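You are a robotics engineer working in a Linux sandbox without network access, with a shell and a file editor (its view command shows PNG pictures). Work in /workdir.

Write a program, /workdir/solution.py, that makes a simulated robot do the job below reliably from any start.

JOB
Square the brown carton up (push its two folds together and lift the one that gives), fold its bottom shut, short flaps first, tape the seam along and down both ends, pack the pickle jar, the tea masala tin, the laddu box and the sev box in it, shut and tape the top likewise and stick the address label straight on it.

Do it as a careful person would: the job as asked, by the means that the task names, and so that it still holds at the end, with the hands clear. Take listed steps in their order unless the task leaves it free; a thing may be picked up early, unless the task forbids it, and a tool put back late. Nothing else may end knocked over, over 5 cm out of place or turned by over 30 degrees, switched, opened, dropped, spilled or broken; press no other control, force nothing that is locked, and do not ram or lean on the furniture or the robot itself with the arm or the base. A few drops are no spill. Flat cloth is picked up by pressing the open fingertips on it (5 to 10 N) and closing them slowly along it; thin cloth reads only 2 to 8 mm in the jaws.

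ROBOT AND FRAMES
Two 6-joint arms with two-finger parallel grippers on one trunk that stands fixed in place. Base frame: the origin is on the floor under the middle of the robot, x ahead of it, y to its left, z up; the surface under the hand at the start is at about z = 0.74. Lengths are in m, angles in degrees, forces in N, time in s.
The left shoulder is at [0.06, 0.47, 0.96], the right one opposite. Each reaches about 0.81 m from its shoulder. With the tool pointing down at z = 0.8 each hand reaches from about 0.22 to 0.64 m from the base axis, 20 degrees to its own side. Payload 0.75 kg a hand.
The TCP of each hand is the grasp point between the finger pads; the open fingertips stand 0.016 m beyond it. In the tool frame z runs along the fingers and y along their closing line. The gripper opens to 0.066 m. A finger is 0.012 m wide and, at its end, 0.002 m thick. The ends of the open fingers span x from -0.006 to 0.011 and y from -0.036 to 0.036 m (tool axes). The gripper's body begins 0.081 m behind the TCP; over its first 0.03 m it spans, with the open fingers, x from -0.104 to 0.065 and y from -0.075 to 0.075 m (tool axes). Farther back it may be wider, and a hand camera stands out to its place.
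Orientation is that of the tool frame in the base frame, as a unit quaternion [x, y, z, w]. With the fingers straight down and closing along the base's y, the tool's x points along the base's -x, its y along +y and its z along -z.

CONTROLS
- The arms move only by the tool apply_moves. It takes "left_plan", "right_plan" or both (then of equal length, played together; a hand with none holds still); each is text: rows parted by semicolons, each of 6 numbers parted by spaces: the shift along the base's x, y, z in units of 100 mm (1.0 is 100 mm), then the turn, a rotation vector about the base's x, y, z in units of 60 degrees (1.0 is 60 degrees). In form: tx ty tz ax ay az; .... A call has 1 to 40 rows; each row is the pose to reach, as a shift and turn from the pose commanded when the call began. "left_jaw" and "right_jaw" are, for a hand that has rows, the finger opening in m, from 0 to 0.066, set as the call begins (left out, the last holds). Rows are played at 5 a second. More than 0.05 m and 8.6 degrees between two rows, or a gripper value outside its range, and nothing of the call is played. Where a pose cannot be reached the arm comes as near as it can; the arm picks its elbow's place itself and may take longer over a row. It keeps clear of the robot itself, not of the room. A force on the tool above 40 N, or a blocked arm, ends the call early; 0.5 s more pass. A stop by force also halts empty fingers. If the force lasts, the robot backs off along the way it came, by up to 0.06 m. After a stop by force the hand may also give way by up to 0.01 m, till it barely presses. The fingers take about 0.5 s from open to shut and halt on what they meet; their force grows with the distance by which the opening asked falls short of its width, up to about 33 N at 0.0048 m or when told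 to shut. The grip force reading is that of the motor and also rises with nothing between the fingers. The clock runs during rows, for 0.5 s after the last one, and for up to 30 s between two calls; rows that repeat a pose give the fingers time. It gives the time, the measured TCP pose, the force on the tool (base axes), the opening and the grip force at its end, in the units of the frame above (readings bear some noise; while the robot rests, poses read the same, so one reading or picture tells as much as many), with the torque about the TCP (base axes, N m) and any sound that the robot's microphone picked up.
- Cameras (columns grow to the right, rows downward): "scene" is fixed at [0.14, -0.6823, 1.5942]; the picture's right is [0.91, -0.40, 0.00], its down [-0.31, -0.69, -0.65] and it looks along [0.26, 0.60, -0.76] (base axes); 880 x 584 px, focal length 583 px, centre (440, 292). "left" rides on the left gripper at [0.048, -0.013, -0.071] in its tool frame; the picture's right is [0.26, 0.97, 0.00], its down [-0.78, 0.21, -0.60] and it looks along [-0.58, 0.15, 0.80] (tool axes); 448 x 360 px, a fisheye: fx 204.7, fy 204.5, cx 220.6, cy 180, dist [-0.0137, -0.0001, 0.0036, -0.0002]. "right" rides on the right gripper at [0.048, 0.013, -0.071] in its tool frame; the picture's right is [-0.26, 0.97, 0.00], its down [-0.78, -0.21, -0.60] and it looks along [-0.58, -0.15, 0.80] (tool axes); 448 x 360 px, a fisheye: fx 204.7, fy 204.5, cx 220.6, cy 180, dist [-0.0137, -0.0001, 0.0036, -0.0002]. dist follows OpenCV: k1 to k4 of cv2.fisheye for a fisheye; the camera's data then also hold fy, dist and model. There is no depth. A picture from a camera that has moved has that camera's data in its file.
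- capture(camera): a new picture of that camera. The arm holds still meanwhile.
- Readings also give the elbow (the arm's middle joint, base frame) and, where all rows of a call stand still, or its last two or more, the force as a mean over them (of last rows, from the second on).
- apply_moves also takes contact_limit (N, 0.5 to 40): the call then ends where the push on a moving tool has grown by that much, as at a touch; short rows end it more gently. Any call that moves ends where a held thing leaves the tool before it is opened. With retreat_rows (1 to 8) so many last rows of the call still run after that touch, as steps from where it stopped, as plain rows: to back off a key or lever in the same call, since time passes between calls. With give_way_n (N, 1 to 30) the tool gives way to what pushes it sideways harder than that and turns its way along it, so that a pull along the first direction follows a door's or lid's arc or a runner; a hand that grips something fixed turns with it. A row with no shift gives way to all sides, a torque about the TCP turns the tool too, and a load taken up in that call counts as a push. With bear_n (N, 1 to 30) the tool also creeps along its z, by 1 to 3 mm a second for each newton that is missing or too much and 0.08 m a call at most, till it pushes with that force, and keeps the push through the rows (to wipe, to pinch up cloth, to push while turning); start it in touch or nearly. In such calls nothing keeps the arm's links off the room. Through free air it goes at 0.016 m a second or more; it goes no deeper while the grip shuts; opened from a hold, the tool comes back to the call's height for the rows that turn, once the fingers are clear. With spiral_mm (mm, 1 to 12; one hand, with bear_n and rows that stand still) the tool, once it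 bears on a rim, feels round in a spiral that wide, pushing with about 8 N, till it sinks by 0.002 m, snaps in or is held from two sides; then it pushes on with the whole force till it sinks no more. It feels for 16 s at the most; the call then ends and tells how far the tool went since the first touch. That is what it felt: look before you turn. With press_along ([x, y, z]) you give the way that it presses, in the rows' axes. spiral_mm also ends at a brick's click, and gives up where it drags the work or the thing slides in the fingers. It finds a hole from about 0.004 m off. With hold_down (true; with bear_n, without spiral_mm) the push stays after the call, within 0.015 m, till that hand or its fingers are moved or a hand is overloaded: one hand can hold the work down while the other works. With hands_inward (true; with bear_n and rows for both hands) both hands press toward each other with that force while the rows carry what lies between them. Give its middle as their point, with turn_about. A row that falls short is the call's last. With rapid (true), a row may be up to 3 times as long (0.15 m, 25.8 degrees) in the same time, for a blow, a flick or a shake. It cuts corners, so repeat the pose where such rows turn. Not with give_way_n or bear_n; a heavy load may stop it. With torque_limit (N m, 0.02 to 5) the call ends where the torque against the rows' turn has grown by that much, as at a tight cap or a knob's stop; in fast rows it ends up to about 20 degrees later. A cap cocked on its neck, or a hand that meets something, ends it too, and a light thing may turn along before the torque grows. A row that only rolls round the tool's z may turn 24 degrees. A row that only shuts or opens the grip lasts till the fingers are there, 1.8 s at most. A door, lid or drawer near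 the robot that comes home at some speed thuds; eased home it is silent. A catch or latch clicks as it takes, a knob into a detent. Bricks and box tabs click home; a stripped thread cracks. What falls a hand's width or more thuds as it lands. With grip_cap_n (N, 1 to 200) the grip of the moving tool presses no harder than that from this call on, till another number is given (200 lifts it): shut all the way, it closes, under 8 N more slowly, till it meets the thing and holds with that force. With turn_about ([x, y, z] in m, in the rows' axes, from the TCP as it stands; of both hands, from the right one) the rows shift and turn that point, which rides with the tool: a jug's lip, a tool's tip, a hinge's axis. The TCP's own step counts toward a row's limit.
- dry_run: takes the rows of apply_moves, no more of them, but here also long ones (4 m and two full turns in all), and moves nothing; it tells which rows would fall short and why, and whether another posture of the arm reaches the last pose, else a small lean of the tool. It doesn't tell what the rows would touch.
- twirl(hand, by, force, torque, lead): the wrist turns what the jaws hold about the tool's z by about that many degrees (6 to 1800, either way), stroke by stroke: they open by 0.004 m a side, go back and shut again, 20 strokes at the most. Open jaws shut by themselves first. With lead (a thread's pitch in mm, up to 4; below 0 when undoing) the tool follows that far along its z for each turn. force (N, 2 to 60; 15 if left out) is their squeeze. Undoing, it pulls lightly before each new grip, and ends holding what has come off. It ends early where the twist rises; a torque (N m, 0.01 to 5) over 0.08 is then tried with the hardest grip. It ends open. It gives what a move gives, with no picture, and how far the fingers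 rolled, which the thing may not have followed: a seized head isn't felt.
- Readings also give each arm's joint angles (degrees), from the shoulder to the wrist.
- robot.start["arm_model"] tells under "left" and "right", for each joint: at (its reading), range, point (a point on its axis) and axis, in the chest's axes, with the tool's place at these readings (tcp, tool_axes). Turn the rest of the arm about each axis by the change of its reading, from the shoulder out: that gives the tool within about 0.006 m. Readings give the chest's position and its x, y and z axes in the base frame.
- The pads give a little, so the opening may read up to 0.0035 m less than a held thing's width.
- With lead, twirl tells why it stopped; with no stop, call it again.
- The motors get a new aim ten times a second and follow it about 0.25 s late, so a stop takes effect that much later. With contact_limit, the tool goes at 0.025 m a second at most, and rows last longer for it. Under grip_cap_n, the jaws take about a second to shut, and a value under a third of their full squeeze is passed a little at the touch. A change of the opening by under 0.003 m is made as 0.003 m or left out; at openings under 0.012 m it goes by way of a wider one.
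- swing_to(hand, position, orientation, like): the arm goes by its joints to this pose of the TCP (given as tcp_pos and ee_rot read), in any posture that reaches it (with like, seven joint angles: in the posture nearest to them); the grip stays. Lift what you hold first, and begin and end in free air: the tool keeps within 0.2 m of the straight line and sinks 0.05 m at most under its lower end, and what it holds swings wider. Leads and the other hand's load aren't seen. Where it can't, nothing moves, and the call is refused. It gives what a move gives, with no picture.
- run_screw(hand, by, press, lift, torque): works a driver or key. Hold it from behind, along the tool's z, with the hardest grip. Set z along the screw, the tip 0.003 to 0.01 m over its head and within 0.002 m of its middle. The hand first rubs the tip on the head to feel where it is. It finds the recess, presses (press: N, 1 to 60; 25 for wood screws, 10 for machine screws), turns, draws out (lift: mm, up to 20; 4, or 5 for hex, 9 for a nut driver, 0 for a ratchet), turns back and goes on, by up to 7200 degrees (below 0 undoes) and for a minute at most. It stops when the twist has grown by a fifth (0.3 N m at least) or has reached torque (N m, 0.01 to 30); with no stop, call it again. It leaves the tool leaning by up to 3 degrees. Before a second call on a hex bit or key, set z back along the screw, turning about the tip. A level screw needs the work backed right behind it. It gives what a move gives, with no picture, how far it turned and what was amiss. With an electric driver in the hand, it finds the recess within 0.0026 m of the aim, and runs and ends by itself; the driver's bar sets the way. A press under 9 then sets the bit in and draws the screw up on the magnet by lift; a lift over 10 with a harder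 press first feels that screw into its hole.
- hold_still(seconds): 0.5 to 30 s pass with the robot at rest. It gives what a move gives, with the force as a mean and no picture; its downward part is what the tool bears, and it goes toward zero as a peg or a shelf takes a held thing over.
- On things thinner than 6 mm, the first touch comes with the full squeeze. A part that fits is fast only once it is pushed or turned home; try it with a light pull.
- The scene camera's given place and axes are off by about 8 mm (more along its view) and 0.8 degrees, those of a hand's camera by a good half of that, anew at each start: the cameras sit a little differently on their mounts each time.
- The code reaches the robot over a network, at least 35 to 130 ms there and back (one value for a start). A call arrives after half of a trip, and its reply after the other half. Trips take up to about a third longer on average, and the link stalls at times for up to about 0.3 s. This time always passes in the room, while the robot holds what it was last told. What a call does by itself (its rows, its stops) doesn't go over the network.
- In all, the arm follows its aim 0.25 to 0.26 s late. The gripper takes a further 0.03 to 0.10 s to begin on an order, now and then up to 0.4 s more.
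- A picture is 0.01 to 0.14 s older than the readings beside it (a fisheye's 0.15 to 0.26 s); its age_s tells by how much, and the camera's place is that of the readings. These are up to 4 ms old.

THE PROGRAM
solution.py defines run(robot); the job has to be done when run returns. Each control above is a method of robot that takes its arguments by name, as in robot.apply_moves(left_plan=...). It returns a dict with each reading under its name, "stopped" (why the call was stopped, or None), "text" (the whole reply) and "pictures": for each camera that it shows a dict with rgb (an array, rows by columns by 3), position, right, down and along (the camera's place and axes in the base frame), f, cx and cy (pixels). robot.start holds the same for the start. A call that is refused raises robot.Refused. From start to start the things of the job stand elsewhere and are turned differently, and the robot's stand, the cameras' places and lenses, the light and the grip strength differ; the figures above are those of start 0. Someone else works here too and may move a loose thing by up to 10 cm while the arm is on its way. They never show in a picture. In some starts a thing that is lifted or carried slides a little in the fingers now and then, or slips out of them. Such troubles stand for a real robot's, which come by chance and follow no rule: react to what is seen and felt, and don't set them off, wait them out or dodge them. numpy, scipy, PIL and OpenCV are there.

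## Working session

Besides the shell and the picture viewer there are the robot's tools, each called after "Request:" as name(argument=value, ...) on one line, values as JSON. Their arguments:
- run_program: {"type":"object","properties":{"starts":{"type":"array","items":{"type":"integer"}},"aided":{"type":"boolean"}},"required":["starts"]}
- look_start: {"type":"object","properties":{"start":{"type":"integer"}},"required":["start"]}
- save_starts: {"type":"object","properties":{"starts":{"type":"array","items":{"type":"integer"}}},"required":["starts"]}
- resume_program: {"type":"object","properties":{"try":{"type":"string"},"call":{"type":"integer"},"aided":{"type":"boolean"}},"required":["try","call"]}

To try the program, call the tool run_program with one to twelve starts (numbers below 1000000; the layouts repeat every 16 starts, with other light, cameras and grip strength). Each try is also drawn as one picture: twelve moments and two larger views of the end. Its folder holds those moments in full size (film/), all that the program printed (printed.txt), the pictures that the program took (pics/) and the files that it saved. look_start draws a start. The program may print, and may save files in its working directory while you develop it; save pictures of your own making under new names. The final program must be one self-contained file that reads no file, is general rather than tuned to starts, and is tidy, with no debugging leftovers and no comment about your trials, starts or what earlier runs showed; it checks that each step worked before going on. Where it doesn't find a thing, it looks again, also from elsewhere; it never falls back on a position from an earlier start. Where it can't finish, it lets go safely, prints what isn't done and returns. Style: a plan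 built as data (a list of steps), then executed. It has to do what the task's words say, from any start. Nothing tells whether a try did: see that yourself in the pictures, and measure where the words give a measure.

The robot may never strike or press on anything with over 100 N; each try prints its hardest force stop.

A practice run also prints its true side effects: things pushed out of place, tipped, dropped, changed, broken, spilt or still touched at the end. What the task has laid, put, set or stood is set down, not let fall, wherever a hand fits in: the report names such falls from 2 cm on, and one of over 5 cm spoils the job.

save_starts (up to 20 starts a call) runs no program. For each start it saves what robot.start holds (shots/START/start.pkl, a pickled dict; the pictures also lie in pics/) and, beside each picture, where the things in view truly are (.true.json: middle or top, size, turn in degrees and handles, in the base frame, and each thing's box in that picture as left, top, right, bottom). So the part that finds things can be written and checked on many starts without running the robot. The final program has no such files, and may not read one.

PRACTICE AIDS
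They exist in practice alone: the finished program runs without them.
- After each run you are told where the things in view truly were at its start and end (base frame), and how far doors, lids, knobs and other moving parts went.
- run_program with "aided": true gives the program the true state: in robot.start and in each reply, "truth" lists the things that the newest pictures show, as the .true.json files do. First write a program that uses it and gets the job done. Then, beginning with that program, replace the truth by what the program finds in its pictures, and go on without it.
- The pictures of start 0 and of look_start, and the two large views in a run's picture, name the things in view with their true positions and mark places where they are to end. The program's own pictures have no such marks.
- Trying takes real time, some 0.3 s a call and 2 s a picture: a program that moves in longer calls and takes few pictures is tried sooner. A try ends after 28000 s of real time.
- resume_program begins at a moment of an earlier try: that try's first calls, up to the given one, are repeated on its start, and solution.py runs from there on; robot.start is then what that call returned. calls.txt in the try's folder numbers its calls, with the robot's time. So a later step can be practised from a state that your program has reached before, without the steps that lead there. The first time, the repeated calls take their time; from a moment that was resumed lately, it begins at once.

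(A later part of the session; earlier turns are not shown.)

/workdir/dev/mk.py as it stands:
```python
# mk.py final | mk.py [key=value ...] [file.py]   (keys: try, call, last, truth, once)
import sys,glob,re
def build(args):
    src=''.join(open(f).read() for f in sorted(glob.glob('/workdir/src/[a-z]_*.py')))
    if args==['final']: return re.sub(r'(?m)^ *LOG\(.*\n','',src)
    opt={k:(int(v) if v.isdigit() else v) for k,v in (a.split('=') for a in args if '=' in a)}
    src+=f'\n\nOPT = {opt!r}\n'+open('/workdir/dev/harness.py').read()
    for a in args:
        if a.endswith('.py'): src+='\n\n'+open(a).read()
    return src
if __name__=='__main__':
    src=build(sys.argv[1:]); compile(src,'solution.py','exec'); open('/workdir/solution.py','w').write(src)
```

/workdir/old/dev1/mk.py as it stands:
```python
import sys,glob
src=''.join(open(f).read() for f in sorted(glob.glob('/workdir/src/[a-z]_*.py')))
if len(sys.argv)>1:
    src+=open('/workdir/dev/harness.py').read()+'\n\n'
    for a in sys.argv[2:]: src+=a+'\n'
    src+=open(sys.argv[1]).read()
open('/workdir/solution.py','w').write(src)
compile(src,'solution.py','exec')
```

View /tmp/a.png

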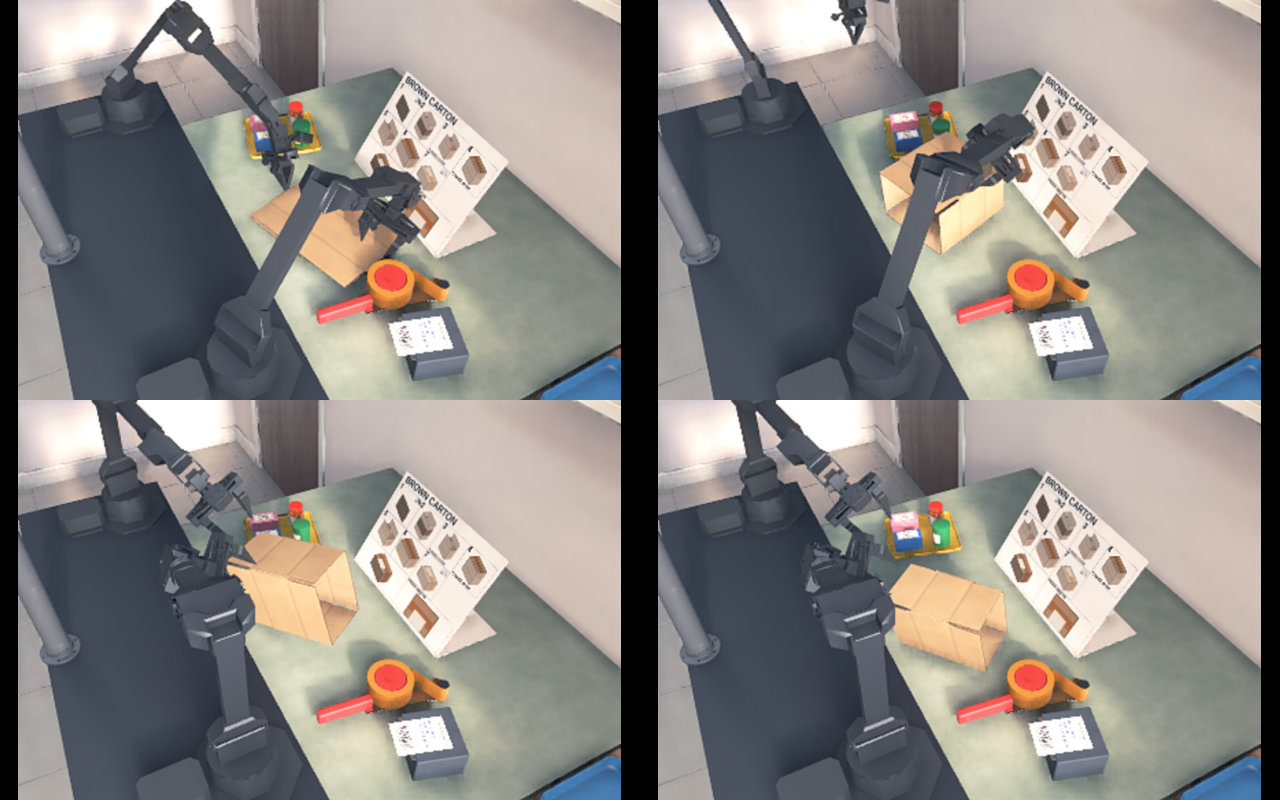

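```bash
cd /workdir; python3 - <<'E'
from PIL import Image
import glob
fs=['097_left','098_right','100_left','101_right','104_left','105_right']
import os
fs=[f'runs/085_start58/pics/{f}.png' for f in fs if os.path.exists(f'runs/085_start58/pics/{f}.png')]
ims=[Image.open(f).convert('RGB') for f in fs]
s=Image.new('RGB',(448*3,720))
for k,i in enumerate(ims): s.paste(i,(448*(k//2),360*(k%2)))
s.save('/tmp/a.png')
E
cat src/h_job.py | sed -n 1,200p
```

```text
# ---------------------------------------------------------------- what is known, and looking

def carried(grip, balls):
    """Balls given in a thing's frame, in that of the tool that holds it."""
    return np.c_[grip.inv() @ balls[:, :3], balls[:, 3]]


class Job(Rig):
    """The rig together with what is known of the things round it."""

    def __init__(self, robot):
        super().__init__(robot)
        self.mounts = {hand: self.read(hand).inv() @ View(robot.start["pictures"][hand]).pose for hand in HANDS}
        self.carton = self.post = self.edge = None
        self.views = []
        self.guesses = []
        self.places = {}
        self.gun_rest = self.gun_home = None
        self.held = {}
        self.attempt = 0
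        self.fold_offset = 0.0

    def note_carton(self, carton):
        self.carton = carton
        self.solids.update({name: [solid] for name, solid in zip(PANELS, carton.solids())})

    @contextmanager
    def supposing(self, carton, *later):
        """For planning: as if the carton were so, and the later places of it were taken as well."""
        known = self.carton
        self.note_carton(carton)
        self.solids["later"] = [solid for each in later for solid in each.solids()]
        try:
            yield
        finally:
            self.note_carton(known)
            self.solids["later"] = []

    def note_thing(self, name, pose):
        self.places[name] = pose
        self.solids[name] = parts_at(name, pose)

    def note_held(self, hand, name, grip, balls):
        """Takes note of a thing in a hand: the tool's pose in the thing's frame, and balls that cover the thing."""
        self.held[hand] = (name, grip)
        self.load[hand] = carried(grip, balls)
        if name != LABEL:
            self.solids.pop(name, None)

    def note_let_go(self, hand):
        self.held.pop(hand, None)
        self.load[hand] = np.zeros((0, 4))

    def holds(self, name):
        return self.held.get(THINGS[name].hand, [None])[0] == name

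    def open_jaws(self, *hands):
        return {hand: 0.066 for hand in hands if hand not in self.held}

    def carton_room(self, carton):
        """The least gap between the carton, were it so, and the things round it or the edge of the table."""
        points = carton.points()
        gaps = [solid.distance(points).min() for name, solids in self.solids.items()
                if name not in PANELS + ("table",) for solid in solids]
        feet = points[points[:, 2] < TABLE + 0.008]
        return min(gaps + list((feet - self.edge.p) @ self.edge.R[:, 0] + 0.04))

    def vantage(self, hand, target, azimuth, dip, distance, beside=None):
        """A tool pose from which the hand's camera sees a target, looking about that way and that far down."""
        def legs(hand, swing, rise, roll, further):
            R = turn(Z, azimuth + swing) @ turn(Y, dip + rise) @ turn(X, roll)
            camera = tool(target - (distance + further) * R[:, 0], R[:, 0], -R[:, 2]) @ Pose(R=turn(X, -22))
            return [Leg([camera @ self.mounts[hand].inv()], 0.066)]
        options = product((0, -20, 20), (0, -12, 12), range(-150, 151, 30), (0, 0.05))
        option = self.choose(hand, options, legs, lambda swing, rise, roll, further: 1e-4 * (abs(swing) + abs(rise)) + 0.05 * further, beside)
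        return legs(hand, *option)[0].poses[0]

    def peek(self, hand, target, azimuth, dip, distance):
        self.travel(**{hand: self.vantage(hand, target, azimuth, dip, distance)}, jaws=self.open_jaws(hand), rest=2)
        return self.view(hand)

    def look(self, *guesses):
        """Looks at the carton with both hands, if need be from several sides, and takes note of how it is."""
        guesses = guesses or tuple(dict.fromkeys([self.carton, *self.guesses]))
        self.guesses += guesses
        self.note_carton(guesses[0])
        target, views = self.carton.pose.p + 0.02 * Z, []
        for swing, dip, distance in ((0, 52, 0.28), (20, 65, 0.3), (-20, 42, 0.33)):
            poses, beside = {}, np.array([[(0, 0, 0, 0)]])
            for hand in HANDS:
                azimuth = heading(target - shoulder(hand)) - SIDE[hand] * swing
                poses[hand] = self.vantage(hand, target, azimuth, dip, distance, beside)
                beside = self.sweep(hand, Leg([poses[hand]], 0.066))
            self.travel(**poses, jaws=self.open_jaws(*HANDS), rest=2)
            views += [self.view(hand) for hand in HANDS]
            carton, quality = track_carton(views, guesses)
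            if quality < 0.38:
                carton, quality = track_carton(views, [roam(views, guess) for guess in guesses])
            if quality >= 0.38:
                self.note_carton(carton)
                self.views, self.guesses = views, [carton]
                return carton
        raise Failure("the carton can't be made out")

    def scan(self, hand, dip=75):
        """Pictures that between them show a hand's side of the table."""
        targets = [vec(x, ZONES[hand][0][1], TABLE + 0.04) for x in (0.41, 0.55)]
        return [self.peek(hand, target, heading(target - shoulder(hand)), dip, 0.3) for target in targets]

    def find(self, name):
        """Looks for a thing close up where it was, else on its whole side of the table, and takes note of it."""
        hand = THINGS[name].hand
        for dip in (75, 60, 85):
            near, quality = self.places.get(name), 0.0
            if near:
                target = near @ focus(name)
                pose, quality = find_thing([self.peek(hand, target, heading(target - shoulder(hand)), dip, 0.2)], name, near)
            if quality < 0.5:
                pose, quality = find_thing(self.scan(hand, dip), name)
            if quality > 0.42:
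                self.note_thing(name, pose)
                if near and np.linalg.norm(pose @ focus(name) - target) < 0.04:
                    return pose
        raise Failure(f"the {name} can't be found")

    def confirm(self, name):
        """Makes sure, from where the hand is, that a thing still rests where it did. Returns its pose."""
        known = self.places[name]
        pose, quality = find_thing([self.view(THINGS[name].hand)], name, known, 0)
        if quality < 0.42 or np.linalg.norm(pose @ focus(name) - known @ focus(name)) > 0.02:
            raise Failure(f"the {name} isn't where it was")
        self.note_thing(name, pose)
        return pose

    def glance(self, *hands):
        """The carton as it looks from where the hands are, how well it fits and how far it has shifted."""
        carton, quality = track_carton([self.view(hand) for hand in hands], [self.carton], rigid=True)
        return carton, quality, carton.pose.gap(self.carton.pose)[0]

    def confirm_carton(self, *hands):
        """Makes sure that the carton is still where it was, and takes note of its exact place."""
        carton, quality, shift = self.glance(*hands)
        if quality > 0.3 and shift < 0.015:
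            self.note_carton(carton if quality > 0.45 else self.carton)
        elif self.attempt < 2 or quality > 0.55:
            raise Failure("the carton isn't where it was")

    def mind_carton(self):
        """Stops short if the carton has clearly been moved."""
        _, quality, shift = self.glance(*HANDS)
        if quality > 0.45 and shift > 0.025 and self.attempt < 3:
            raise Failure("the carton has been moved")

    def park(self, *hands):
        away = [hand for hand in hands if self.goal(hand).gap(parked(hand))[0] > 0.03]
        if away:
            self.travel(**{hand: parked(hand) for hand in away})


def attitudes(out, leans, sways=range(-45, 46, 15), rolls=range(0, 360, 45)):
    """Options for a hand that points down: the way out, its lean toward that and across it, and its roll."""
    return list(product([heading(out)], leans, sways, rolls))


def attitude(azimuth, lean, sway, roll):
    return turn(Z, azimuth) @ turn(X, -sway) @ turn(Y, lean) @ turn(Z, roll) @ turn(Y, 180)


def tips_at(point, R):
    """The tool's pose with the middle of its fingertips at a point."""
    return Pose(point, R).ahead(-0.016)


def calibrate(job):
    """Looks at the flat carton from many sides with both hands, and so learns its place and the arms' errors."""
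    rough, score = max((search_flat(job.view(camera)) for camera in ("scene", "right")), key=lambda find: find[1])
    sightings, views = [], []
    for hand in HANDS[::-1]:
        job.park(other(hand))
        for pose in survey_poses(hand, rough.p, job.mounts[hand]):
            if sum(sighting["hand"] == hand for sighting in sightings) < 7:
                job.move(**{hand: pose}, speed=0.2, spin=40, by_joints=True, rest=2)
                views.append((hand, job.view(hand)))
                sightings += filter(None, [sight_flat(views[-1][1], hand)])
    if min(sum(sighting["hand"] == hand for sighting in sightings) for hand in HANDS) < 4:
        raise Failure("the flat carton can't be made out")
    errors, flat, misfits = solve_errors(sightings, sightings[-1]["rough"])
    LOG('calibrated', flat.p, heading(flat.R[:, 0]), misfits.round(1), [errors[h].values for h in HANDS])
    if (misfits > 8).sum() > 2:
        raise Failure("the pictures of the flat carton don't agree")
    job.errors = errors
    for hand, view in views:
        view.pose = errors[hand].true_camera(view.read, view.joints)
    job.edge = find_table_edge([view for _, view in views])
    if job.edge is None:
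        raise Failure("the edge of the table can't be made out")
    job.note_carton(Carton(*flat.p[:2], heading(flat.R[:, 0]), 2.0, roll=90.0))
```

View /tmp/a.png

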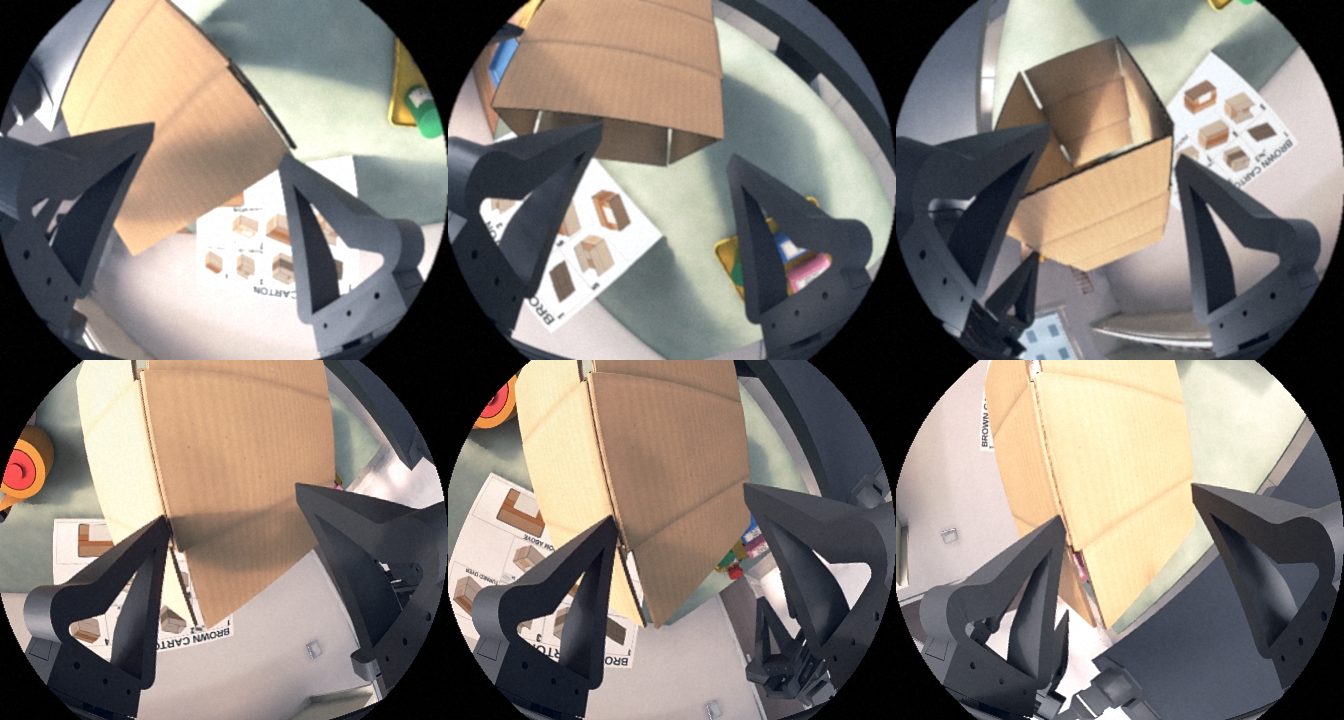

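```bash
cd /workdir; cat src/a_base.py | sed -n 1,60p; for d in runs/08[1-5]_start*; do echo "$d: $(awk '/^== 2 /,/^== 3 /' $d/log.txt | grep -E '^  open ' | tail -1 | tr -d "()'" | cut -c1-150)"; done
```

```text
"""Squares up a flat carton, tapes its bottom, packs it, tapes its top and labels it."""
import re
from collections import namedtuple
from contextlib import contextmanager, suppress
from functools import cached_property
from itertools import product

import cv2
import numpy as np
from scipy import ndimage
from scipy.optimize import least_squares
from scipy.spatial.transform import Rotation

TABLE = 0.74
X, Y, Z = np.eye(3)
HANDS = ("left", "right")


class Failure(Exception):
    """Something did not work."""


class Slipped(Failure):
    """A held thing has left the hand."""


# ---------------------------------------------------------------- geometry

def vec(*values):
    return np.array(values, float)


def unit(v):
    return np.asarray(v, float) / np.linalg.norm(v)


def cos_sin(degrees):
    return np.cos(np.radians(degrees)), np.sin(np.radians(degrees))


def ramp(value, low, high):
    return np.clip((value - low) / (high - low), 0, 1)


def rotation(vector):
    return cv2.Rodrigues(np.array(vector, float))[0]


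def turn(axis, degrees):
    return rotation(unit(axis) * np.radians(degrees))


def rotvec(matrix):
    return Rotation.from_matrix(matrix).as_rotvec()


def wrap(degrees, period=360.0):
    return (degrees + period / 2) % period - period / 2


runs/081_start0:   open 0.01 [0.0065, -0.032, 0, -1, 27, , -0.0012, -0.032, 15, -1, 11, <3 L0@1 ball3 tape gun>]
runs/081_start10:   open 0.0 [0.0156, 0.032, -15, -1, 32, , 0.0103, 0.032, -15, -1, 11, ]
runs/081_start11:   open 0.0 [0.0156, -0.032, 0, -1, 27, , 0.013, -0.032, 0, -1, 11, ]
runs/081_start12:   open 0.11 [0.0087, -0.032, 0, -1, 27, , 0.0007, -0.032, 15, -1, 11, <5 L0@1 ball3 tape gun>]
runs/081_start14:   open 0.07 [0.0034, 0.032, -15, -1, 32, , 0.0173, 0.032, 0, -1, 11, ]
runs/081_start2:   open 0.07 [0.0052, 0.0, 30, -1, 32, , 0.0028, 0.032, 30, -1, 11, ]
runs/081_start3:   open 0.03 [0.011, -0.032, 0, -1, 27, , 0.0177, -0.032, 0, -1, 11, ]
runs/081_start4:   open 0.08 [0.0153, -0.032, -15, -1, 32, , -0.0009, -0.032, 15, -1, 11, <3 L0@1 ball3 tape gun>]
runs/081_start6:   open 0.1 [0.019, 0.0, 0, -1, 32, , 0.0191, 0.0, 0, -1, 11, ]
runs/081_start9:   open 0.05 [0.0142, -0.016, -15, -1, 32, , 0.0149, 0.0, 0, -1, 11, ]
runs/082_start2: 
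runs/083_start1:   open 0.06 [0.017, -0.032, 0, -1, 32, , 0.0177, -0.032, 0, -1, 11, ]
runs/083_start11:   open 0.0 [0.0156, -0.032, 0, -1, 27, , 0.0147, -0.032, 0, -1, 11, ]
runs/083_start12:   open 0.11 [0.0078, -0.032, 0, -1, 27, , -0.0001, -0.032, 30, -1, 11, ]
runs/083_start13:   open 0.04 [0.0131, -0.016, -15, -1, 32, , 0.0012, -0.016, 0, -1, 11, <3 L0@1 ball3 tape gun>]
runs/083_start14:   open 0.07 [0.0036, 0.032, -15, -1, 32, , 0.0173, 0.032, 0, -1, 11, ]
runs/083_start15:   open 0.0 [0.0028, 0.016, -30, -1, 32, , 0.011, -0.032, 0, -1, 11, ]
runs/083_start3:   open 0.03 [0.0109, -0.032, 0, -1, 27, , 0.0177, -0.032, 0, -1, 11, ]
runs/083_start5:   open 0.06 [0.0061, -0.032, 0, -1, 27, , 0.0177, -0.032, 0, -1, 11, ]
runs/083_start6:   open 0.1 [0.019, 0.0, 0, -1, 32, , 0.0191, 0.0, 0, -1, 11, ]
runs/083_start7:   open 0.04 [0.0061, -0.032, 15, -1, 32, , 0.0175, -0.032, 0, -1, 11, ]
runs/083_start8:   open 0.09 [0.0051, 0.032, -30, -1, 32, , 0.0056, 0.016, 15, -1, 11, ]
runs/084_start32:   open 0.01 [0.0064, -0.032, 0, -1, 27, , -0.0002, -0.032, 15, -1, 11, <4 L0@1 ball3 tape gun>]
runs/084_start34:   open 0.07 [0.0051, 0.0, 30, -1, 32, , 0.0037, 0.032, 30, -1, 11, ]
runs/084_start35:   open 0.03 [0.0092, -0.032, 0, -1, 27, , 0.0177, -0.032, 0, -1, 11, ]
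runs/084_start36:   open 0.09 [0.0096, -0.032, 0, -1, 32, , 0.0177, -0.032, 0, -1, 11, ]
runs/084_start37:   open 0.06 [0.0068, -0.032, 0, -1, 27, , 0.0177, -0.032, 0, -1, 11, ]
runs/084_start38:   open 0.1 [0.019, 0.0, 0, -1, 32, , 0.0191, 0.0, 0, -1, 11, ]
runs/084_start39:   open 0.04 [0.0071, -0.032, 15, -1, 32, , 0.0175, -0.032, 0, -1, 11, ]
runs/084_start41:   open 0.06 [0.0098, -0.016, -15, -1, 32, , 0.018, 0.0, 0, -1, 11, ]
runs/084_start42:   open 0.0 [0.0156, 0.032, -15, -1, 32, , 0.0096, 0.032, -15, -1, 11, ]
runs/084_start44:   open 0.11 [0.0087, -0.032, 0, -1, 27, , -0.0, -0.032, 30, -1, 11, ]
runs/084_start45:   open 0.04 [0.0146, -0.016, -15, -1, 32, , -0.0009, 0.016, -30, -1, 11, <4 L0@1 ball7 tape gun>]
runs/084_start46:   open 0.07 [0.0037, 0.032, -15, -1, 32, , 0.0173, 0.032, 0, -1, 11, ]
runs/085_start33:   open 0.06 [0.017, -0.032, 0, -1, 32, , 0.0177, -0.032, 0, -1, 11, ]
runs/085_start38:   open 0.1 [0.019, 0.0, 0, -1, 32, , 0.0191, 0.0, 0, -1, 11, ]
runs/085_start40:   open 0.08 [0.005, 0.032, -30, -1, 32, , 0.0061, 0.016, 15, -1, 11, ]
runs/085_start43:   open 0.0 [0.0156, -0.032, 0, -1, 27, , 0.0112, -0.032, 0, -1, 11, ]
runs/085_start44:   open 0.11 [0.0098, -0.032, 0, -1, 27, , 0.0002, -0.032, 30, -1, 11, ]
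runs/085_start45:   open 0.03 [0.0108, -0.016, -15, -1, 32, , -0.001, 0.0, 0, -1, 11, <-0 L0@1 ball7 tape gun>]
runs/085_start47:   open 0.0 [0.0025, 0.016, -30, -1, 32, , 0.012, -0.032, 0, -1, 11, ]
runs/085_start48:   open 0.05 [0.0047, -0.016, 0, -1, 27, , 0.0166, -0.016, 15, -1, 11, ]
runs/085_start49:   open 0.06 [0.017, -0.032, 0, -1, 32, , 0.0177, -0.032, 0, -1, 11, ]
runs/085_start52:   open 0.09 [0.0117, -0.032, 0, -1, 32, , 0.0056, -0.032, 15, -1, 11, ]
runs/085_start58:   open 0.0 [0.0156, 0.032, -15, -1, 32, , 0.011, 0.032, -15, -1, 11, ]
runs/085_start61:   open 0.02 [0.0119, -0.016, -15, -1, 32, , -0.0018, 0.0, 0, -1, 11, <-1 L0@1 ball7 tape gun>]
```

```bash
cd /workdir; cat src/f_carton.py; cat src/z_plan.py
```

```text
# ---------------------------------------------------------------- the erected carton

WALLS = ("near", "far", "left", "right")
FLAPS = tuple(wall + " flap" for wall in WALLS)
PANELS = WALLS + FLAPS + tuple(wall + " foot" for wall in WALLS)
HINGES = vec(0.048, 0.048, 0.044, 0.044)
PANEL_HALVES = np.array([(span / 2 + BOARD / 2, BOARD / 2, hinge) for span, hinge in zip((LENGTH, LENGTH, WIDTH, WIDTH), HINGES)]
                        + [(span / 2 - 0.003, BOARD / 2, FLAP / 2) for span in (LENGTH, LENGTH, WIDTH, WIDTH)] * 2)


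class Carton(namedtuple("Carton", "x y yaw corner near far left right roll under lift", defaults=[0.0] * 7)):
    """The carton on the table. Its x runs along it toward the robot's right, its z toward the end being worked on.

    corner is the angle between two walls (90: square); near, far, left and right are the angles of the flaps at the
    working end and under is that of the other four (90: shut). With a roll of 0 it stands, working end up; with
    one of 90 it lies, that end toward the robot."""

    def but(self, **changes):
        return self._replace(**changes)

    def toward(self, end, share):
        return Carton(*(np.array(self) + share * (np.array(end) - np.array(self))))

    def shut(self):
        return Carton(*self[:3], *[90.0] * 5, *self[8:])

    @property
    def is_shut(self):
        return self == self.shut()

    def flipped(self):
        """The same lying carton, reckoned from its other end."""
        return Carton(self.x, self.y, self.yaw, 180 - self.corner, *[self.under] * 4, self.roll + 180, 90.0)

    @cached_property
    def _panels(self):
        """The middles and axes of walls and flaps in the carton's frame; y points out of a panel's outer face."""
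        c, s = cos_sin(self.corner)
        out = np.array([-Y, Y, (-s, c, 0), (s, -c, 0)])
        along = out[:, [1, 0, 2]] * (1, -1, 0)
        walls = np.array([(-c * WIDTH, -s * WIDTH, 0), (c * WIDTH, s * WIDTH, 0), -X * LENGTH, X * LENGTH]) / 2 + out * BOARD / 2
        middles, axes = [walls], [np.stack([along, out, np.tile(Z, (4, 1))], 2)]
        for end, angles in ((Z, self[4:8]), (-Z, [self.under] * 4)):
            c, s = cos_sin(np.array(angles)[:, None])
            middles.append(walls + HINGES[:, None] * end + FLAP / 2 * (end * c - out * s))
            axes.append(np.stack([along * end[2], out * c + end * s, end * c - out * s], 2))
        return np.concatenate(middles), np.concatenate(axes)

    @cached_property
    def pose(self):
        R = turn(Z, self.yaw) @ turn(X, self.roll)
        middles, axes = self._panels
        lowest = (middles @ R[2] - (np.abs(R[2] @ axes) * PANEL_HALVES).sum(1)).min()
        return Pose((self.x, self.y, TABLE + self.lift - lowest), R)

    @property
    def top(self):
        """The frame in the middle of the working end, on the level of the long flaps' hinges."""
        return self.pose.ahead(HINGES[0])

    def panel(self, name):
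        return self.pose @ Pose(*(part[PANELS.index(name)] for part in self._panels))

    def flap(self, wall, angle=None):
        """The frame on the hinge of a flap of the working end, z toward its free edge."""
        return (self if angle is None else self.but(**{wall: angle})).panel(wall + " flap").ahead(-FLAP / 2)

    def solids(self):
        middles, axes = self._panels
        return [Solid(Pose(p, R), half, colour="card") for p, R, half in zip(self.pose @ middles, self.pose.R @ axes, PANEL_HALVES)]

    def points(self):
        """Points spread over all its panels."""
        grid = np.array(list(product(np.linspace(-1, 1, 7), [0], np.linspace(-1, 1, 4))))
        return np.concatenate([solid.pose @ (grid * solid.half) for solid in self.solids()])


def roam(views, carton):
    """The carton, shifted and turned to where it accounts for most of the pictures."""
    shifts = np.arange(-0.12, 0.121, 0.03)
    places = np.array(carton[:3]) + list(product(shifts, shifts, range(-45, 46, 15)))
    return max((Carton(*place, *carton[3:]) for place in places if place[0] < 0.56), key=lambda each: overlap(views, each.solids()))


def flap_angle(views, carton, wall, expected):
    """The angle of a flap that the pictures bear out best. Inside the carton's outline, only its free edge tells."""
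    angles = np.arange(-75, 91, 3.0)
    solids = [carton.but(**{wall: angle}).solids() for angle in angles]
    doubt = np.interp(np.abs(angles - expected), (5, 30, 50, 85), (0, 18, 18, 36))
    scores = np.array([overlap(views, each) for each in solids]) / 10 - doubt
    for i in np.flatnonzero(scores > scores.max() - 40):
        for view in views:
            for _, marks, _, _, weights in edge_finds(view, solids[i], 2.5, PANELS.index(wall + " flap")):
                scores[i] += np.nansum(np.minimum(4 * weights[marks[:, 2] > 0.034], 2) - 0.5)
    return angles[scores.argmax()]


def track_carton(views, guesses, rigid=False):
    """The carton as the pictures show it, starting from the likeliest of the guesses, and how well it fits."""
    steps = vec(0.02, 0.02, 8, 8, 20, 20, 20, 20)

    def freedom(carton):
        return 3 if rigid or carton.is_shut else 4 if carton.roll else 8

    def varied(carton, values):
        return Carton(*values, *carton[len(values):])

    def search(guess):
        def score(values):
            carton = varied(guess, values)
            strain = np.abs((np.array(carton[:8]) - guess[:8]) / steps) @ (0, 0, 0, 4, 60, 60, 60, 60)
            strain += 50 * max(max(carton[4:8]) - 92, 0) + 100 * max(abs(carton.corner - 90) - 2, 0) * (not guess.roll)
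            strain += 1e6 * max(np.hypot(carton.x - guess.x, carton.y - guess.y) - 0.15, 0)
            return overlap(views, carton.solids()) - strain
        free = freedom(guess)
        values, best = climb(score, np.r_[climb(score, guess[:3], steps[:3])[0], guess[3:free]], steps[:free])
        return best, varied(guess, values), guess

    def refined(rough):
        free = min(freedom(rough), 4)
        values, quality = fit_edges(views, lambda values: varied(rough, values).solids(), rough[:free], steps[:free] / 3)
        return varied(rough, values), quality

    def settled(carton):
        for _ in range(2 * (freedom(carton) == 8)):
            carton = refined(carton)[0]
            for wall in WALLS:
                carton = carton.but(**{wall: flap_angle(views, carton, wall, getattr(guesses[0], wall))})
        return refined(carton)
    _, found, guess = max(search(guess) for guess in guesses)
    return max(settled(found), settled(guess), key=lambda fit: fit[1] - 0.05 * (fit[0].pose.gap(found.pose)[0] > 0.005))


# ---------------------------------------------------------------- the plan

def close_end(end):
    return [(f"clear the place for taping the {end}", clear_station),
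            (f"bring the carton to the tape gun for its {end}", bring_to_tape),
            (f"fold the {end}'s short flaps", fold_short_flaps),
            (f"fold the {end}'s long flaps", fold_long_flaps),
            (f"tape the {end}", tape_seam)]


PLAN = [("find the flat carton", calibrate),
        ("find the other things", survey),
        ("square the carton up", square_up),
        ("stand it bottom up", stand_up),
        *close_end("bottom"),
        ("tip the carton over", tip_over),
        ("stand it on its bottom", stand_up),
        ("spread the short flaps", spread_flaps, "left", "right"),
        ("spread the long flaps", spread_flaps, "far", "near"),
        *[(f"pack the {name}", pack, name) for name in GOODS],
        ("see that all is packed", check_packing),
        ("raise the long flaps", raise_flaps, "far", "near"),
        ("raise the short flaps", raise_flaps, "left", "right"),
        *close_end("top"),
        ("put the tape gun back", return_gun),
        ("stick the label on", stick_label),
        ("press the label down", smooth_label),
        ("take the hands away", Job.park, *HANDS)]


def withdraw(job):
    """Lets go of the carton, puts back what the hands hold and takes them clear of everything."""
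    job.wait(1.5)
    for hand in HANDS:
        job.sync(hand)
    for hand, (name, _) in list(job.held.items()):
        if name != LABEL and job.width(hand) < 0.012:
            job.note_let_go(hand)
            job.note_thing(name, job.places[name])
    empty = [hand for hand in HANDS if hand not in job.held]
    pinching = [hand for hand in empty if 0.0012 < job.width(hand) < 0.008]
    if empty:
        job.move(jaws={hand: 0.03 if hand in pinching else job.width(hand) + 0.012 for hand in empty}, rest=3, grip_cap_n=200)
    if pinching:
        with suppress(Failure):
            job.move(**{hand: job.goal(hand).ahead(-0.04) for hand in pinching}, speed=0.06)
    job.back_off(*HANDS)
    if "left" in job.held:
        put_back(job)
    job.park("left")
    if job.holds(GUN):
        put_gun_back(job)
    job.park("right")


def carry_out(job, step, *arguments):
    """Does a step, starting afresh if it fails. Returns what stood in the way in the end, if anything."""
    for job.attempt in range(5):
        try:
            if job.attempt:
                withdraw(job)
                if job.carton:
                    job.look()
            step(job, *arguments)
            return None
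        except Exception as failure:
            LOG(*troubled(job, failure))
            trouble = failure
    return trouble


def give_up(job, trouble, index):
    for _ in range(3):
        with suppress(Exception):
            withdraw(job)
            break
    print(f"Stopped, as {trouble}. Not done:", "; ".join(words for words, *_ in PLAN[index:]))


def run(robot):
    job = Job(robot)
    for index, (_, *step) in enumerate(PLAN):
        trouble = carry_out(job, *step)
        if trouble:
            return give_up(job, trouble, index)
    print("The carton is packed, taped and labelled.")
```

```bash
cd /workdir; for d in runs/08[1-5]_start*; do echo "$d: $(awk '/^== 2 /,/^== 3 /' $d/log.txt | grep -B1 -A5 -m1 -E '^  corners' | tr -d "()'" | awk '/track/{for(i=1;i<=NF;i++) if($i=="true") t=$(i+4)} /corners/{sub(/.*right: /,""); o=$0} /mv/{m=$0; a[++n]=$0} END{print t, substr(o,1,6), substr(o,index(o,",")), a[n-1]}' | cut -c1-150)"; done
```

```text
runs/081_start0: th83.0 0.0025 , 24, 15, -1}    mv 82 r, [0, 2, 5, 1, -1, 0], [-3, -2, 2]
runs/081_start10: th83.3 0.0159 , 12, 0, -1}    mv 80 r, [1, 2, 4, 0, 0, 0], [-3, -2, 3]
runs/081_start11: th85.4 0.0135 , 12, 15, -1}    mv 83 r, [0, 1, 3, 1, -1, 0], [-5, -5, 2]
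runs/081_start12: th83.1 0.0026 , 24, 15, -1}    mv 84 r, [-1, 3, 6, 1, -1, 0], [-6, -8, 6]
runs/081_start14: th85.6 0.0121 , 24, 0, -1}    mv 81 r, [2, 0, 8, 1, -1, 0], [-7, -9, 8]
runs/081_start2: th80.3 -0.005 , 12, 30, -1}    mv 90 r, [-2, 2, 3, 0, -1, 0], [-1, 1, 3]
runs/081_start3: th84.8 0.0163 , 12, 0, -1}    mv 75 r, [-2, 4, 3, 1, -1, 0], [-5, -4, 2]
runs/081_start4: th81.6 0.0162 , 12, 0, -1}    mv 74 r, [-2, 1, 4, 1, 0, 0], [-4, -6, 3]
runs/081_start6: th86.5 0.0165 , 12, 0, -1}    mv 75 r, [1, -1, 4, 0, -1, 0], [-6, -7, 5]
runs/081_start9: th84.1 0.0129 , 12, 15, -1}    mv 82 r, [-1, 3, 4, 1, 0, 0], [-4, -3, 2]
runs/082_start2:    
runs/083_start1: th78.5 0.0136 , 12, 15, -1}    mv 73 r, [0, 3, 6, 1, -1, 0], [-6, -7, 6]
runs/083_start11: th86.8 0.0136 , 12, 15, -1}    mv 85 r, [0, -2, 2, 0, 0, 0], [-6, -6, 3]
runs/083_start12: th79.6 0.0040 , 24, 15, -1}    mv 83 r, [1, 2, 6, 0, -1, 0], [-6, -8, 5]
runs/083_start13: th84.5 0.0160 , 12, 0, -1}    mv 102 r, [0, 2, 2, 0, 0, 0], [-4, -2, 3]
runs/083_start14: th86.7 0.0120 , 24, 0, -1}    mv 78 r, [0, 0, 8, 0, 0, 0], [-8, -8, 8]
runs/083_start15:    
runs/083_start3: th84.2 0.0163 , 12, 0, -1}    mv 74 r, [-2, 3, 5, 0, 0, 0], [-4, -2, 3]
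runs/083_start5: th83.2 0.0163 , 12, 0, -1}    mv 74 r, [0, -1, 3, 1, 0, 0], [-6, -7, 6]
runs/083_start6: th86.1 0.0165 , 12, 0, -1}    mv 74 r, [1, 0, 4, 0, -1, 0], [-5, -7, 5]
runs/083_start7:    
runs/083_start8: th86.3 0.0137 , 12, 15, -1}    mv 74 r, [3, 1, 3, 0, 0, 0], [-4, -8, 4]
runs/084_start32: th84.5 0.0024 , 24, 15, -1}    mv 82 r, [0, 3, 6, 1, -1, 0], [-3, -3, 2]
runs/084_start34: th83.1 -0.006 , 12, 30, -1}    mv 87 r, [-2, 2, 5, 0, 0, 0], [-4, -6, 2]
runs/084_start35: th82.9 0.0163 , 12, 0, -1}    mv 76 r, [-1, 4, 4, 0, 0, 0], [-7, -6, 5]
runs/084_start36: th76.5 0.0160 , 12, 0, -1}    mv 125 r, [0, 1, 3, 0, -1, 0], [-3, -5, 2]
runs/084_start37: th85.3 0.0163 , 12, 0, -1}    mv 73 r, [-1, 2, 3, 0, 0, 0], [-5, -5, 3]
runs/084_start38: th77.3 0.0142 , 24, 0, -1}    mv 73 r, [0, -1, 5, 1, 0, 0], [-6, -7, 8]
runs/084_start39: th83.5 0.0139 , 12, 15, -1}    mv 74 r, [1, -1, 4, 0, -1, 0], [-4, -6, 5]
runs/084_start41: th81.7 0.0129 , 12, 15, -1}    mv 128 r, [-2, 4, 4, 1, -1, 0], [-3, -2, 4]
runs/084_start42: th83.6 0.0158 , 12, 0, -1}    mv 80 r, [0, 3, 3, 0, 0, 0], [-4, -2, 2]
runs/084_start44: th77.1 0.0048 , 24, 15, -1}    mv 83 r, [-2, 3, 5, 1, 0, 0], [-7, -6, 5]
runs/084_start45: th81.9 0.0159 , 12, 0, -1}    mv 90 r, [-1, 2, 4, 0, -1, 0], [-4, -3, 3]
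runs/084_start46: th85.8 0.0121 , 24, 0, -1}    mv 75 r, [1, -1, 8, 1, -1, 0], [-6, -9, 8]
runs/085_start33: th78.2 0.0137 , 24, 0, -1}    mv 74 r, [1, 1, 5, 1, 0, 0], [-7, -7, 7]
runs/085_start38: th83.8 0.0157 , 12, 0, -1}    mv 73 r, [2, 0, 4, 0, 0, 0], [-7, -8, 6]
runs/085_start40: th85.4 0.0137 , 12, 15, -1}    mv 75 r, [-1, 0, 3, 0, -1, 0], [-5, -7, 3]
runs/085_start43: th84.1 0.0135 , 12, 15, -1}    mv 83 r, [-1, 3, 1, 0, 0, 0], [-7, -4, 2]
runs/085_start44: th76.6 0.0052 , 24, 15, -1}    mv 83 r, [-1, 3, 5, 1, -1, 0], [-7, -7, 5]
runs/085_start45: th83.5 0.0160 , 12, 0, -1}    mv 83 r, [-2, 3, 4, 0, 0, 0], [-4, -3, 2]
runs/085_start47:    
runs/085_start48: th75.3 0.0058 , 24, 15, -1}    mv 94 r, [3, 11, 31, 3, -2, 0], [-2, 1, 13]
runs/085_start49:    
runs/085_start52: th77.6 0.0141 , 24, 0, -1}    mv 82 r, [0, 1, 5, 0, 0, 0], [-6, -8, 7]
runs/085_start58:    
runs/085_start61: th83.5 0.0160 , 12, 0, -1}    mv 83 r, [-1, 4, 3, 1, 0, 0], [-4, -4, 3]
```

```bash
cd /workdir; for d in runs/08[1-5]_start*; do echo "$d: $(awk '/^== 2 /,/^== 3 /' $d/log.txt | awk '/opened/{k=0; s=""; f=1} f&&/mv/{k++; if(k==3||k==6) {x=$0; sub(/.*\(.r./,"",x); s=s x}} f&&/track/{for(i=1;i<=NF;i++) if($i=="true") t=$(i+4); r=t s; f=0} END{print r}' | cut -c1-150)"; done
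```

```text
runs/081_start0: th83.0, [11, -2, 8, 0, -1, -1], [-4, -8, 7]), [9, 5, 8, 1, -1, -1], [-2, -2, 5])
runs/081_start10: th83.3, [15, -12, 8, -1, -1, -2], [-4, -13, 12]), [1, 7, 7, 1, 0, 0], [-5, 0, 5])
runs/081_start11: th85.4, [4, -1, 7, 0, -1, -1], [-4, -5, 10]), [3, 3, 3, 0, -1, 0], [-3, -1, 5])
runs/081_start12: th83.1, [12, -13, 6, -1, -1, -1], [-9, -23, 12]), [-2, 5, 6, 0, 0, 0], [-4, -3, 4])
runs/081_start14: th85.6, [4, -2, 8, 0, 0, 0], [-8, -10, 10]), [2, 4, 9, 1, -1, 0], [-3, -1, 7])
runs/081_start2: th80.3, [18, -6, 9, 0, -2, -1], [-1, -6, 5]), [-1, 10, 11, 1, -1, 0], [-7, -6, 5])
runs/081_start3: th84.8, [8, -2, 9, 1, -1, -1], [-4, -9, 13]), [4, 7, 11, 1, -1, 0], [-2, 0, 9])
runs/081_start4: th81.6, [9, 1, 8, 0, -1, -1], [-2, -8, 9]), [4, 7, 8, 1, -1, 0], [-1, 0, 6])
runs/081_start6: th86.5, [4, -5, 8, 0, 0, -1], [-6, -10, 12]), [2, 3, 3, 0, -1, 0], [-3, -2, 4])
runs/081_start9: th84.1, [18, -15, 9, -1, -1, -2], [-4, -18, 10]), [0, 5, 7, 0, 0, 0], [-3, -2, 4])
runs/082_start2: 
runs/083_start1: th78.5, [6, -2, 8, 0, -1, -1], [-5, -11, 11]), [0, 9, 14, 2, -1, 0], [-1, 2, 10])
runs/083_start11: th86.8, [9, -11, 7, 0, 0, -2], [-12, -18, 14]), [3, 3, 1, 1, -1, -1], [-4, -1, 4])
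runs/083_start12: th79.6, [8, -1, 7, 0, -1, -1], [-6, -10, 8]), [3, 6, 10, 1, -1, 0], [0, 0, 6])
runs/083_start13: th84.5, [9, -11, 6, -1, 0, -2], [-7, -18, 13]), [0, 2, 2, 0, -1, 0], [-2, -1, 4])
runs/083_start14: th86.7, [3, -1, 7, 0, 0, 0], [-7, -9, 9]), [2, 5, 7, 1, -1, 0], [-2, -4, 4])
runs/083_start15: th88.3, [6, -1, 7, 0, -1, -1], [-4, -8, 11]), [3, 2, 1, 0, 0, 0], [-3, -2, 3])
runs/083_start3: th84.2, [6, -3, 9, 0, -1, -1], [-5, -10, 12]), [1, 8, 13, 1, -1, 0], [-1, 3, 8])
runs/083_start5: th83.2, [8, -3, 9, 0, -1, -1], [-4, -12, 14]), [3, 8, 16, 2, -2, 0], [0, 3, 10])
runs/083_start6: th86.1, [7, -3, 8, 0, 0, -1], [-6, -12, 12]), [4, 5, 3, 0, 0, -1], [-3, -2, 3])
runs/083_start7: th89.5, [6, -4, 8, 0, -1, -1], [-7, -15, 14]), [0, 5, -1, 0, 0, 0], [-3, -2, 3])
runs/083_start8: th86.3, [7, -1, 8, 0, -1, -1], [-6, -10, 10]), [1, 4, 3, 0, -1, 0], [-3, -2, 4])
runs/084_start32: th84.5, [17, -14, 7, -1, -1, -1], [-6, -19, 11]), [5, 4, 4, 0, -1, 0], [-3, -2, 4])
runs/084_start34: th83.1, [14, -6, 9, 1, -1, -1], [-2, -9, 5]), [-4, 7, 7, 1, -1, 0], [-6, -5, 2])
runs/084_start35: th82.9, [9, -4, 9, 0, -1, -1], [-3, -8, 12]), [5, 6, 14, 1, -2, 0], [0, 2, 9])
runs/084_start36: th76.5, [6, -2, 8, 0, -1, -1], [-5, -10, 12]), [2, 8, 15, 2, -1, -1], [-1, 3, 11])
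runs/084_start37: th85.3, [8, -3, 9, 1, -1, -1], [-3, -10, 13]), [2, 8, 13, 2, -1, 0], [0, 2, 9])
runs/084_start38: th77.3, [5, 3, 9, 0, -1, -1], [-5, -7, 8]), [4, 9, 14, 2, -2, 0], [0, 1, 9])
runs/084_start39: th83.5, [9, -5, 7, 0, 0, -1], [-6, -14, 12]), [6, 5, 7, 1, -1, 0], [-2, -2, 6])
runs/084_start41: th81.7, [19, -16, 5, -1, -1, -2], [-3, -16, 9]), [2, 2, 6, 0, -1, 0], [-4, -3, 4])
runs/084_start42: th83.6, [14, -13, 9, -1, -1, -2], [-4, -12, 11]), [0, 5, 7, 1, 0, -1], [-4, -1, 5])
runs/084_start44: th77.1, [9, -2, 7, 0, -1, -1], [-3, -10, 7]), [1, 7, 13, 2, -1, 0], [0, -1, 7])
runs/084_start45: th81.9, [16, -14, 6, -1, -1, -2], [-2, -14, 10]), [0, 5, 5, 1, 0, 0], [-6, -1, 6])
runs/084_start46: th85.8, [4, 0, 7, 0, 0, 0], [-8, -10, 9]), [0, 4, 3, 0, 0, 0], [-4, -4, 4])
runs/085_start33: th78.2, [8, -3, 8, 0, -1, 0], [-3, -8, 10]), [4, 7, 13, 1, -1, 0], [0, 0, 9])
runs/085_start38: th83.8, [6, -4, 7, 0, -1, -1], [-6, -10, 9]), [4, 3, 6, 1, -1, 0], [-2, 0, 4])
runs/085_start40: th85.4, [4, 1, 7, 0, 0, 0], [-7, -7, 8]), [1, 3, 5, 1, -1, 0], [-3, -3, 5])
runs/085_start43: th84.1, [3, -1, 5, 0, 0, -1], [-6, -7, 7]), [2, 2, 2, 0, -1, 0], [-3, -2, 5])
runs/085_start44: th76.6, [9, -4, 7, 0, -1, 0], [-3, -11, 6]), [3, 7, 13, 1, -1, 0], [-1, 0, 8])
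runs/085_start45: th83.5, [13, -13, 6, -1, -1, -2], [-6, -19, 14]), [2, 2, 3, 0, -1, 0], [-2, -1, 4])
runs/085_start47: th88.9, [6, -2, 7, 1, 0, -1], [-1, -6, 11]), [1, 3, 2, 1, 0, 0], [-3, -1, 3])
runs/085_start48: th75.3, [9, -5, 7, 0, -1, -1], [-3, -8, 9]), [6, 6, 16, 2, -2, 0], [0, 1, 9])
runs/085_start49: th88.8, [9, -3, 8, 0, -1, -1], [-8, -17, 14]), [4, 6, 0, 0, 0, 0], [-2, -2, 2])
runs/085_start52: th77.6, [9, -2, 7, 0, -1, 0], [-2, -11, 10]), [3, 8, 12, 1, -1, 0], [-1, 0, 9])
runs/085_start58: th99.2, [12, -12, 8, -1, -1, -2], [-4, -13, 12]), [0, 6, 9, 1, -1, 0], [-3, 0, 7])
runs/085_start61: th83.5, [16, -13, 7, 0, -1, -2], [-5, -19, 13]), [4, 5, 6, 1, -1, 0], [-3, -2, 4])
```

```bash
cd /workdir; grep -n -E "^(LENGTH|WIDTH|BOARD|FLAP|CRAMPED)|LENGTH, WIDTH" src/*.py | head; cat > /tmp/t.py <<'E'
from off import *
import sys, glob, re
import off
S = off.S if hasattr(off,'S') else None
print([n for n in dir(off) if not n.startswith('_')][:400:1][-60:])
E
cd dev; sed -n 1,80p off.py
```

```text
src/e_flat.py:5:LENGTH, WIDTH, HEIGHT, FLAP, BOARD = 0.21, 0.14, 0.096, 0.07, 0.004
src/f_carton.py:6:FLAPS = tuple(wall + " flap" for wall in WALLS)
src/f_carton.py:9:PANEL_HALVES = np.array([(span / 2 + BOARD / 2, BOARD / 2, hinge) for span, hinge in zip((LENGTH, LENGTH, WIDTH, WIDTH), HINGES)]
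src/f_carton.py:10:                        + [(span / 2 - 0.003, BOARD / 2, FLAP / 2) for span in (LENGTH, LENGTH, WIDTH, WIDTH)] * 2)
from util import *
import mk
G={'__name__':'x'}; exec(mk.build([]),G); G['LOG']=lambda *a:None; globals().update({k:v for k,v in G.items() if not k.startswith('__')})
def state(run,n):
    job=G['_live'](pickle.load(open(rundir(run)+f'/state_{n}.pkl','rb')))['job']; job.state={h+'_width':0.066 for h in HANDS}; return job
def fakejob(n):
    job=G['_live'](pickle.load(open(f'/workdir/tmp/fake/{n}/job.pkl','rb')))['job']; job.state={h+'_width':0.066 for h in HANDS}; return job
def logged(run):
    f=open(rundir(run)+'/log.pkl','rb'); out={}
    while True:
        try: e=pickle.load(f)
        except EOFError: return out
        out[e['n']]=e
def contacts(job,hand,k=4):
    q=job.joints(hand)+job.errors[hand].values[:6]; b=job.balls(hand,[q])[0]; out=[]
    for name,solids in job.solids.items():
        for s in solids:
            d=s.distance(b[:,:3])-b[:,3]; out.append((round(d.min()*1000),name,int(d.argmin())))
    return sorted(out)[:k]
def stepstate(d,idx):
    import re
    m=re.search(r'^== %d .*?\[(\d+)\]'%idx,open(d+'/log.txt').read(),re.M) if os.path.exists(d+'/log.txt') else None
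    if not m or not os.path.exists(d+f'/state_{m[1]}.pkl'): return None
    job=G['_live'](pickle.load(open(d+f'/state_{m[1]}.pkl','rb')))['job']; job.state={h+'_width':0.066 for h in HANDS}; return job
```

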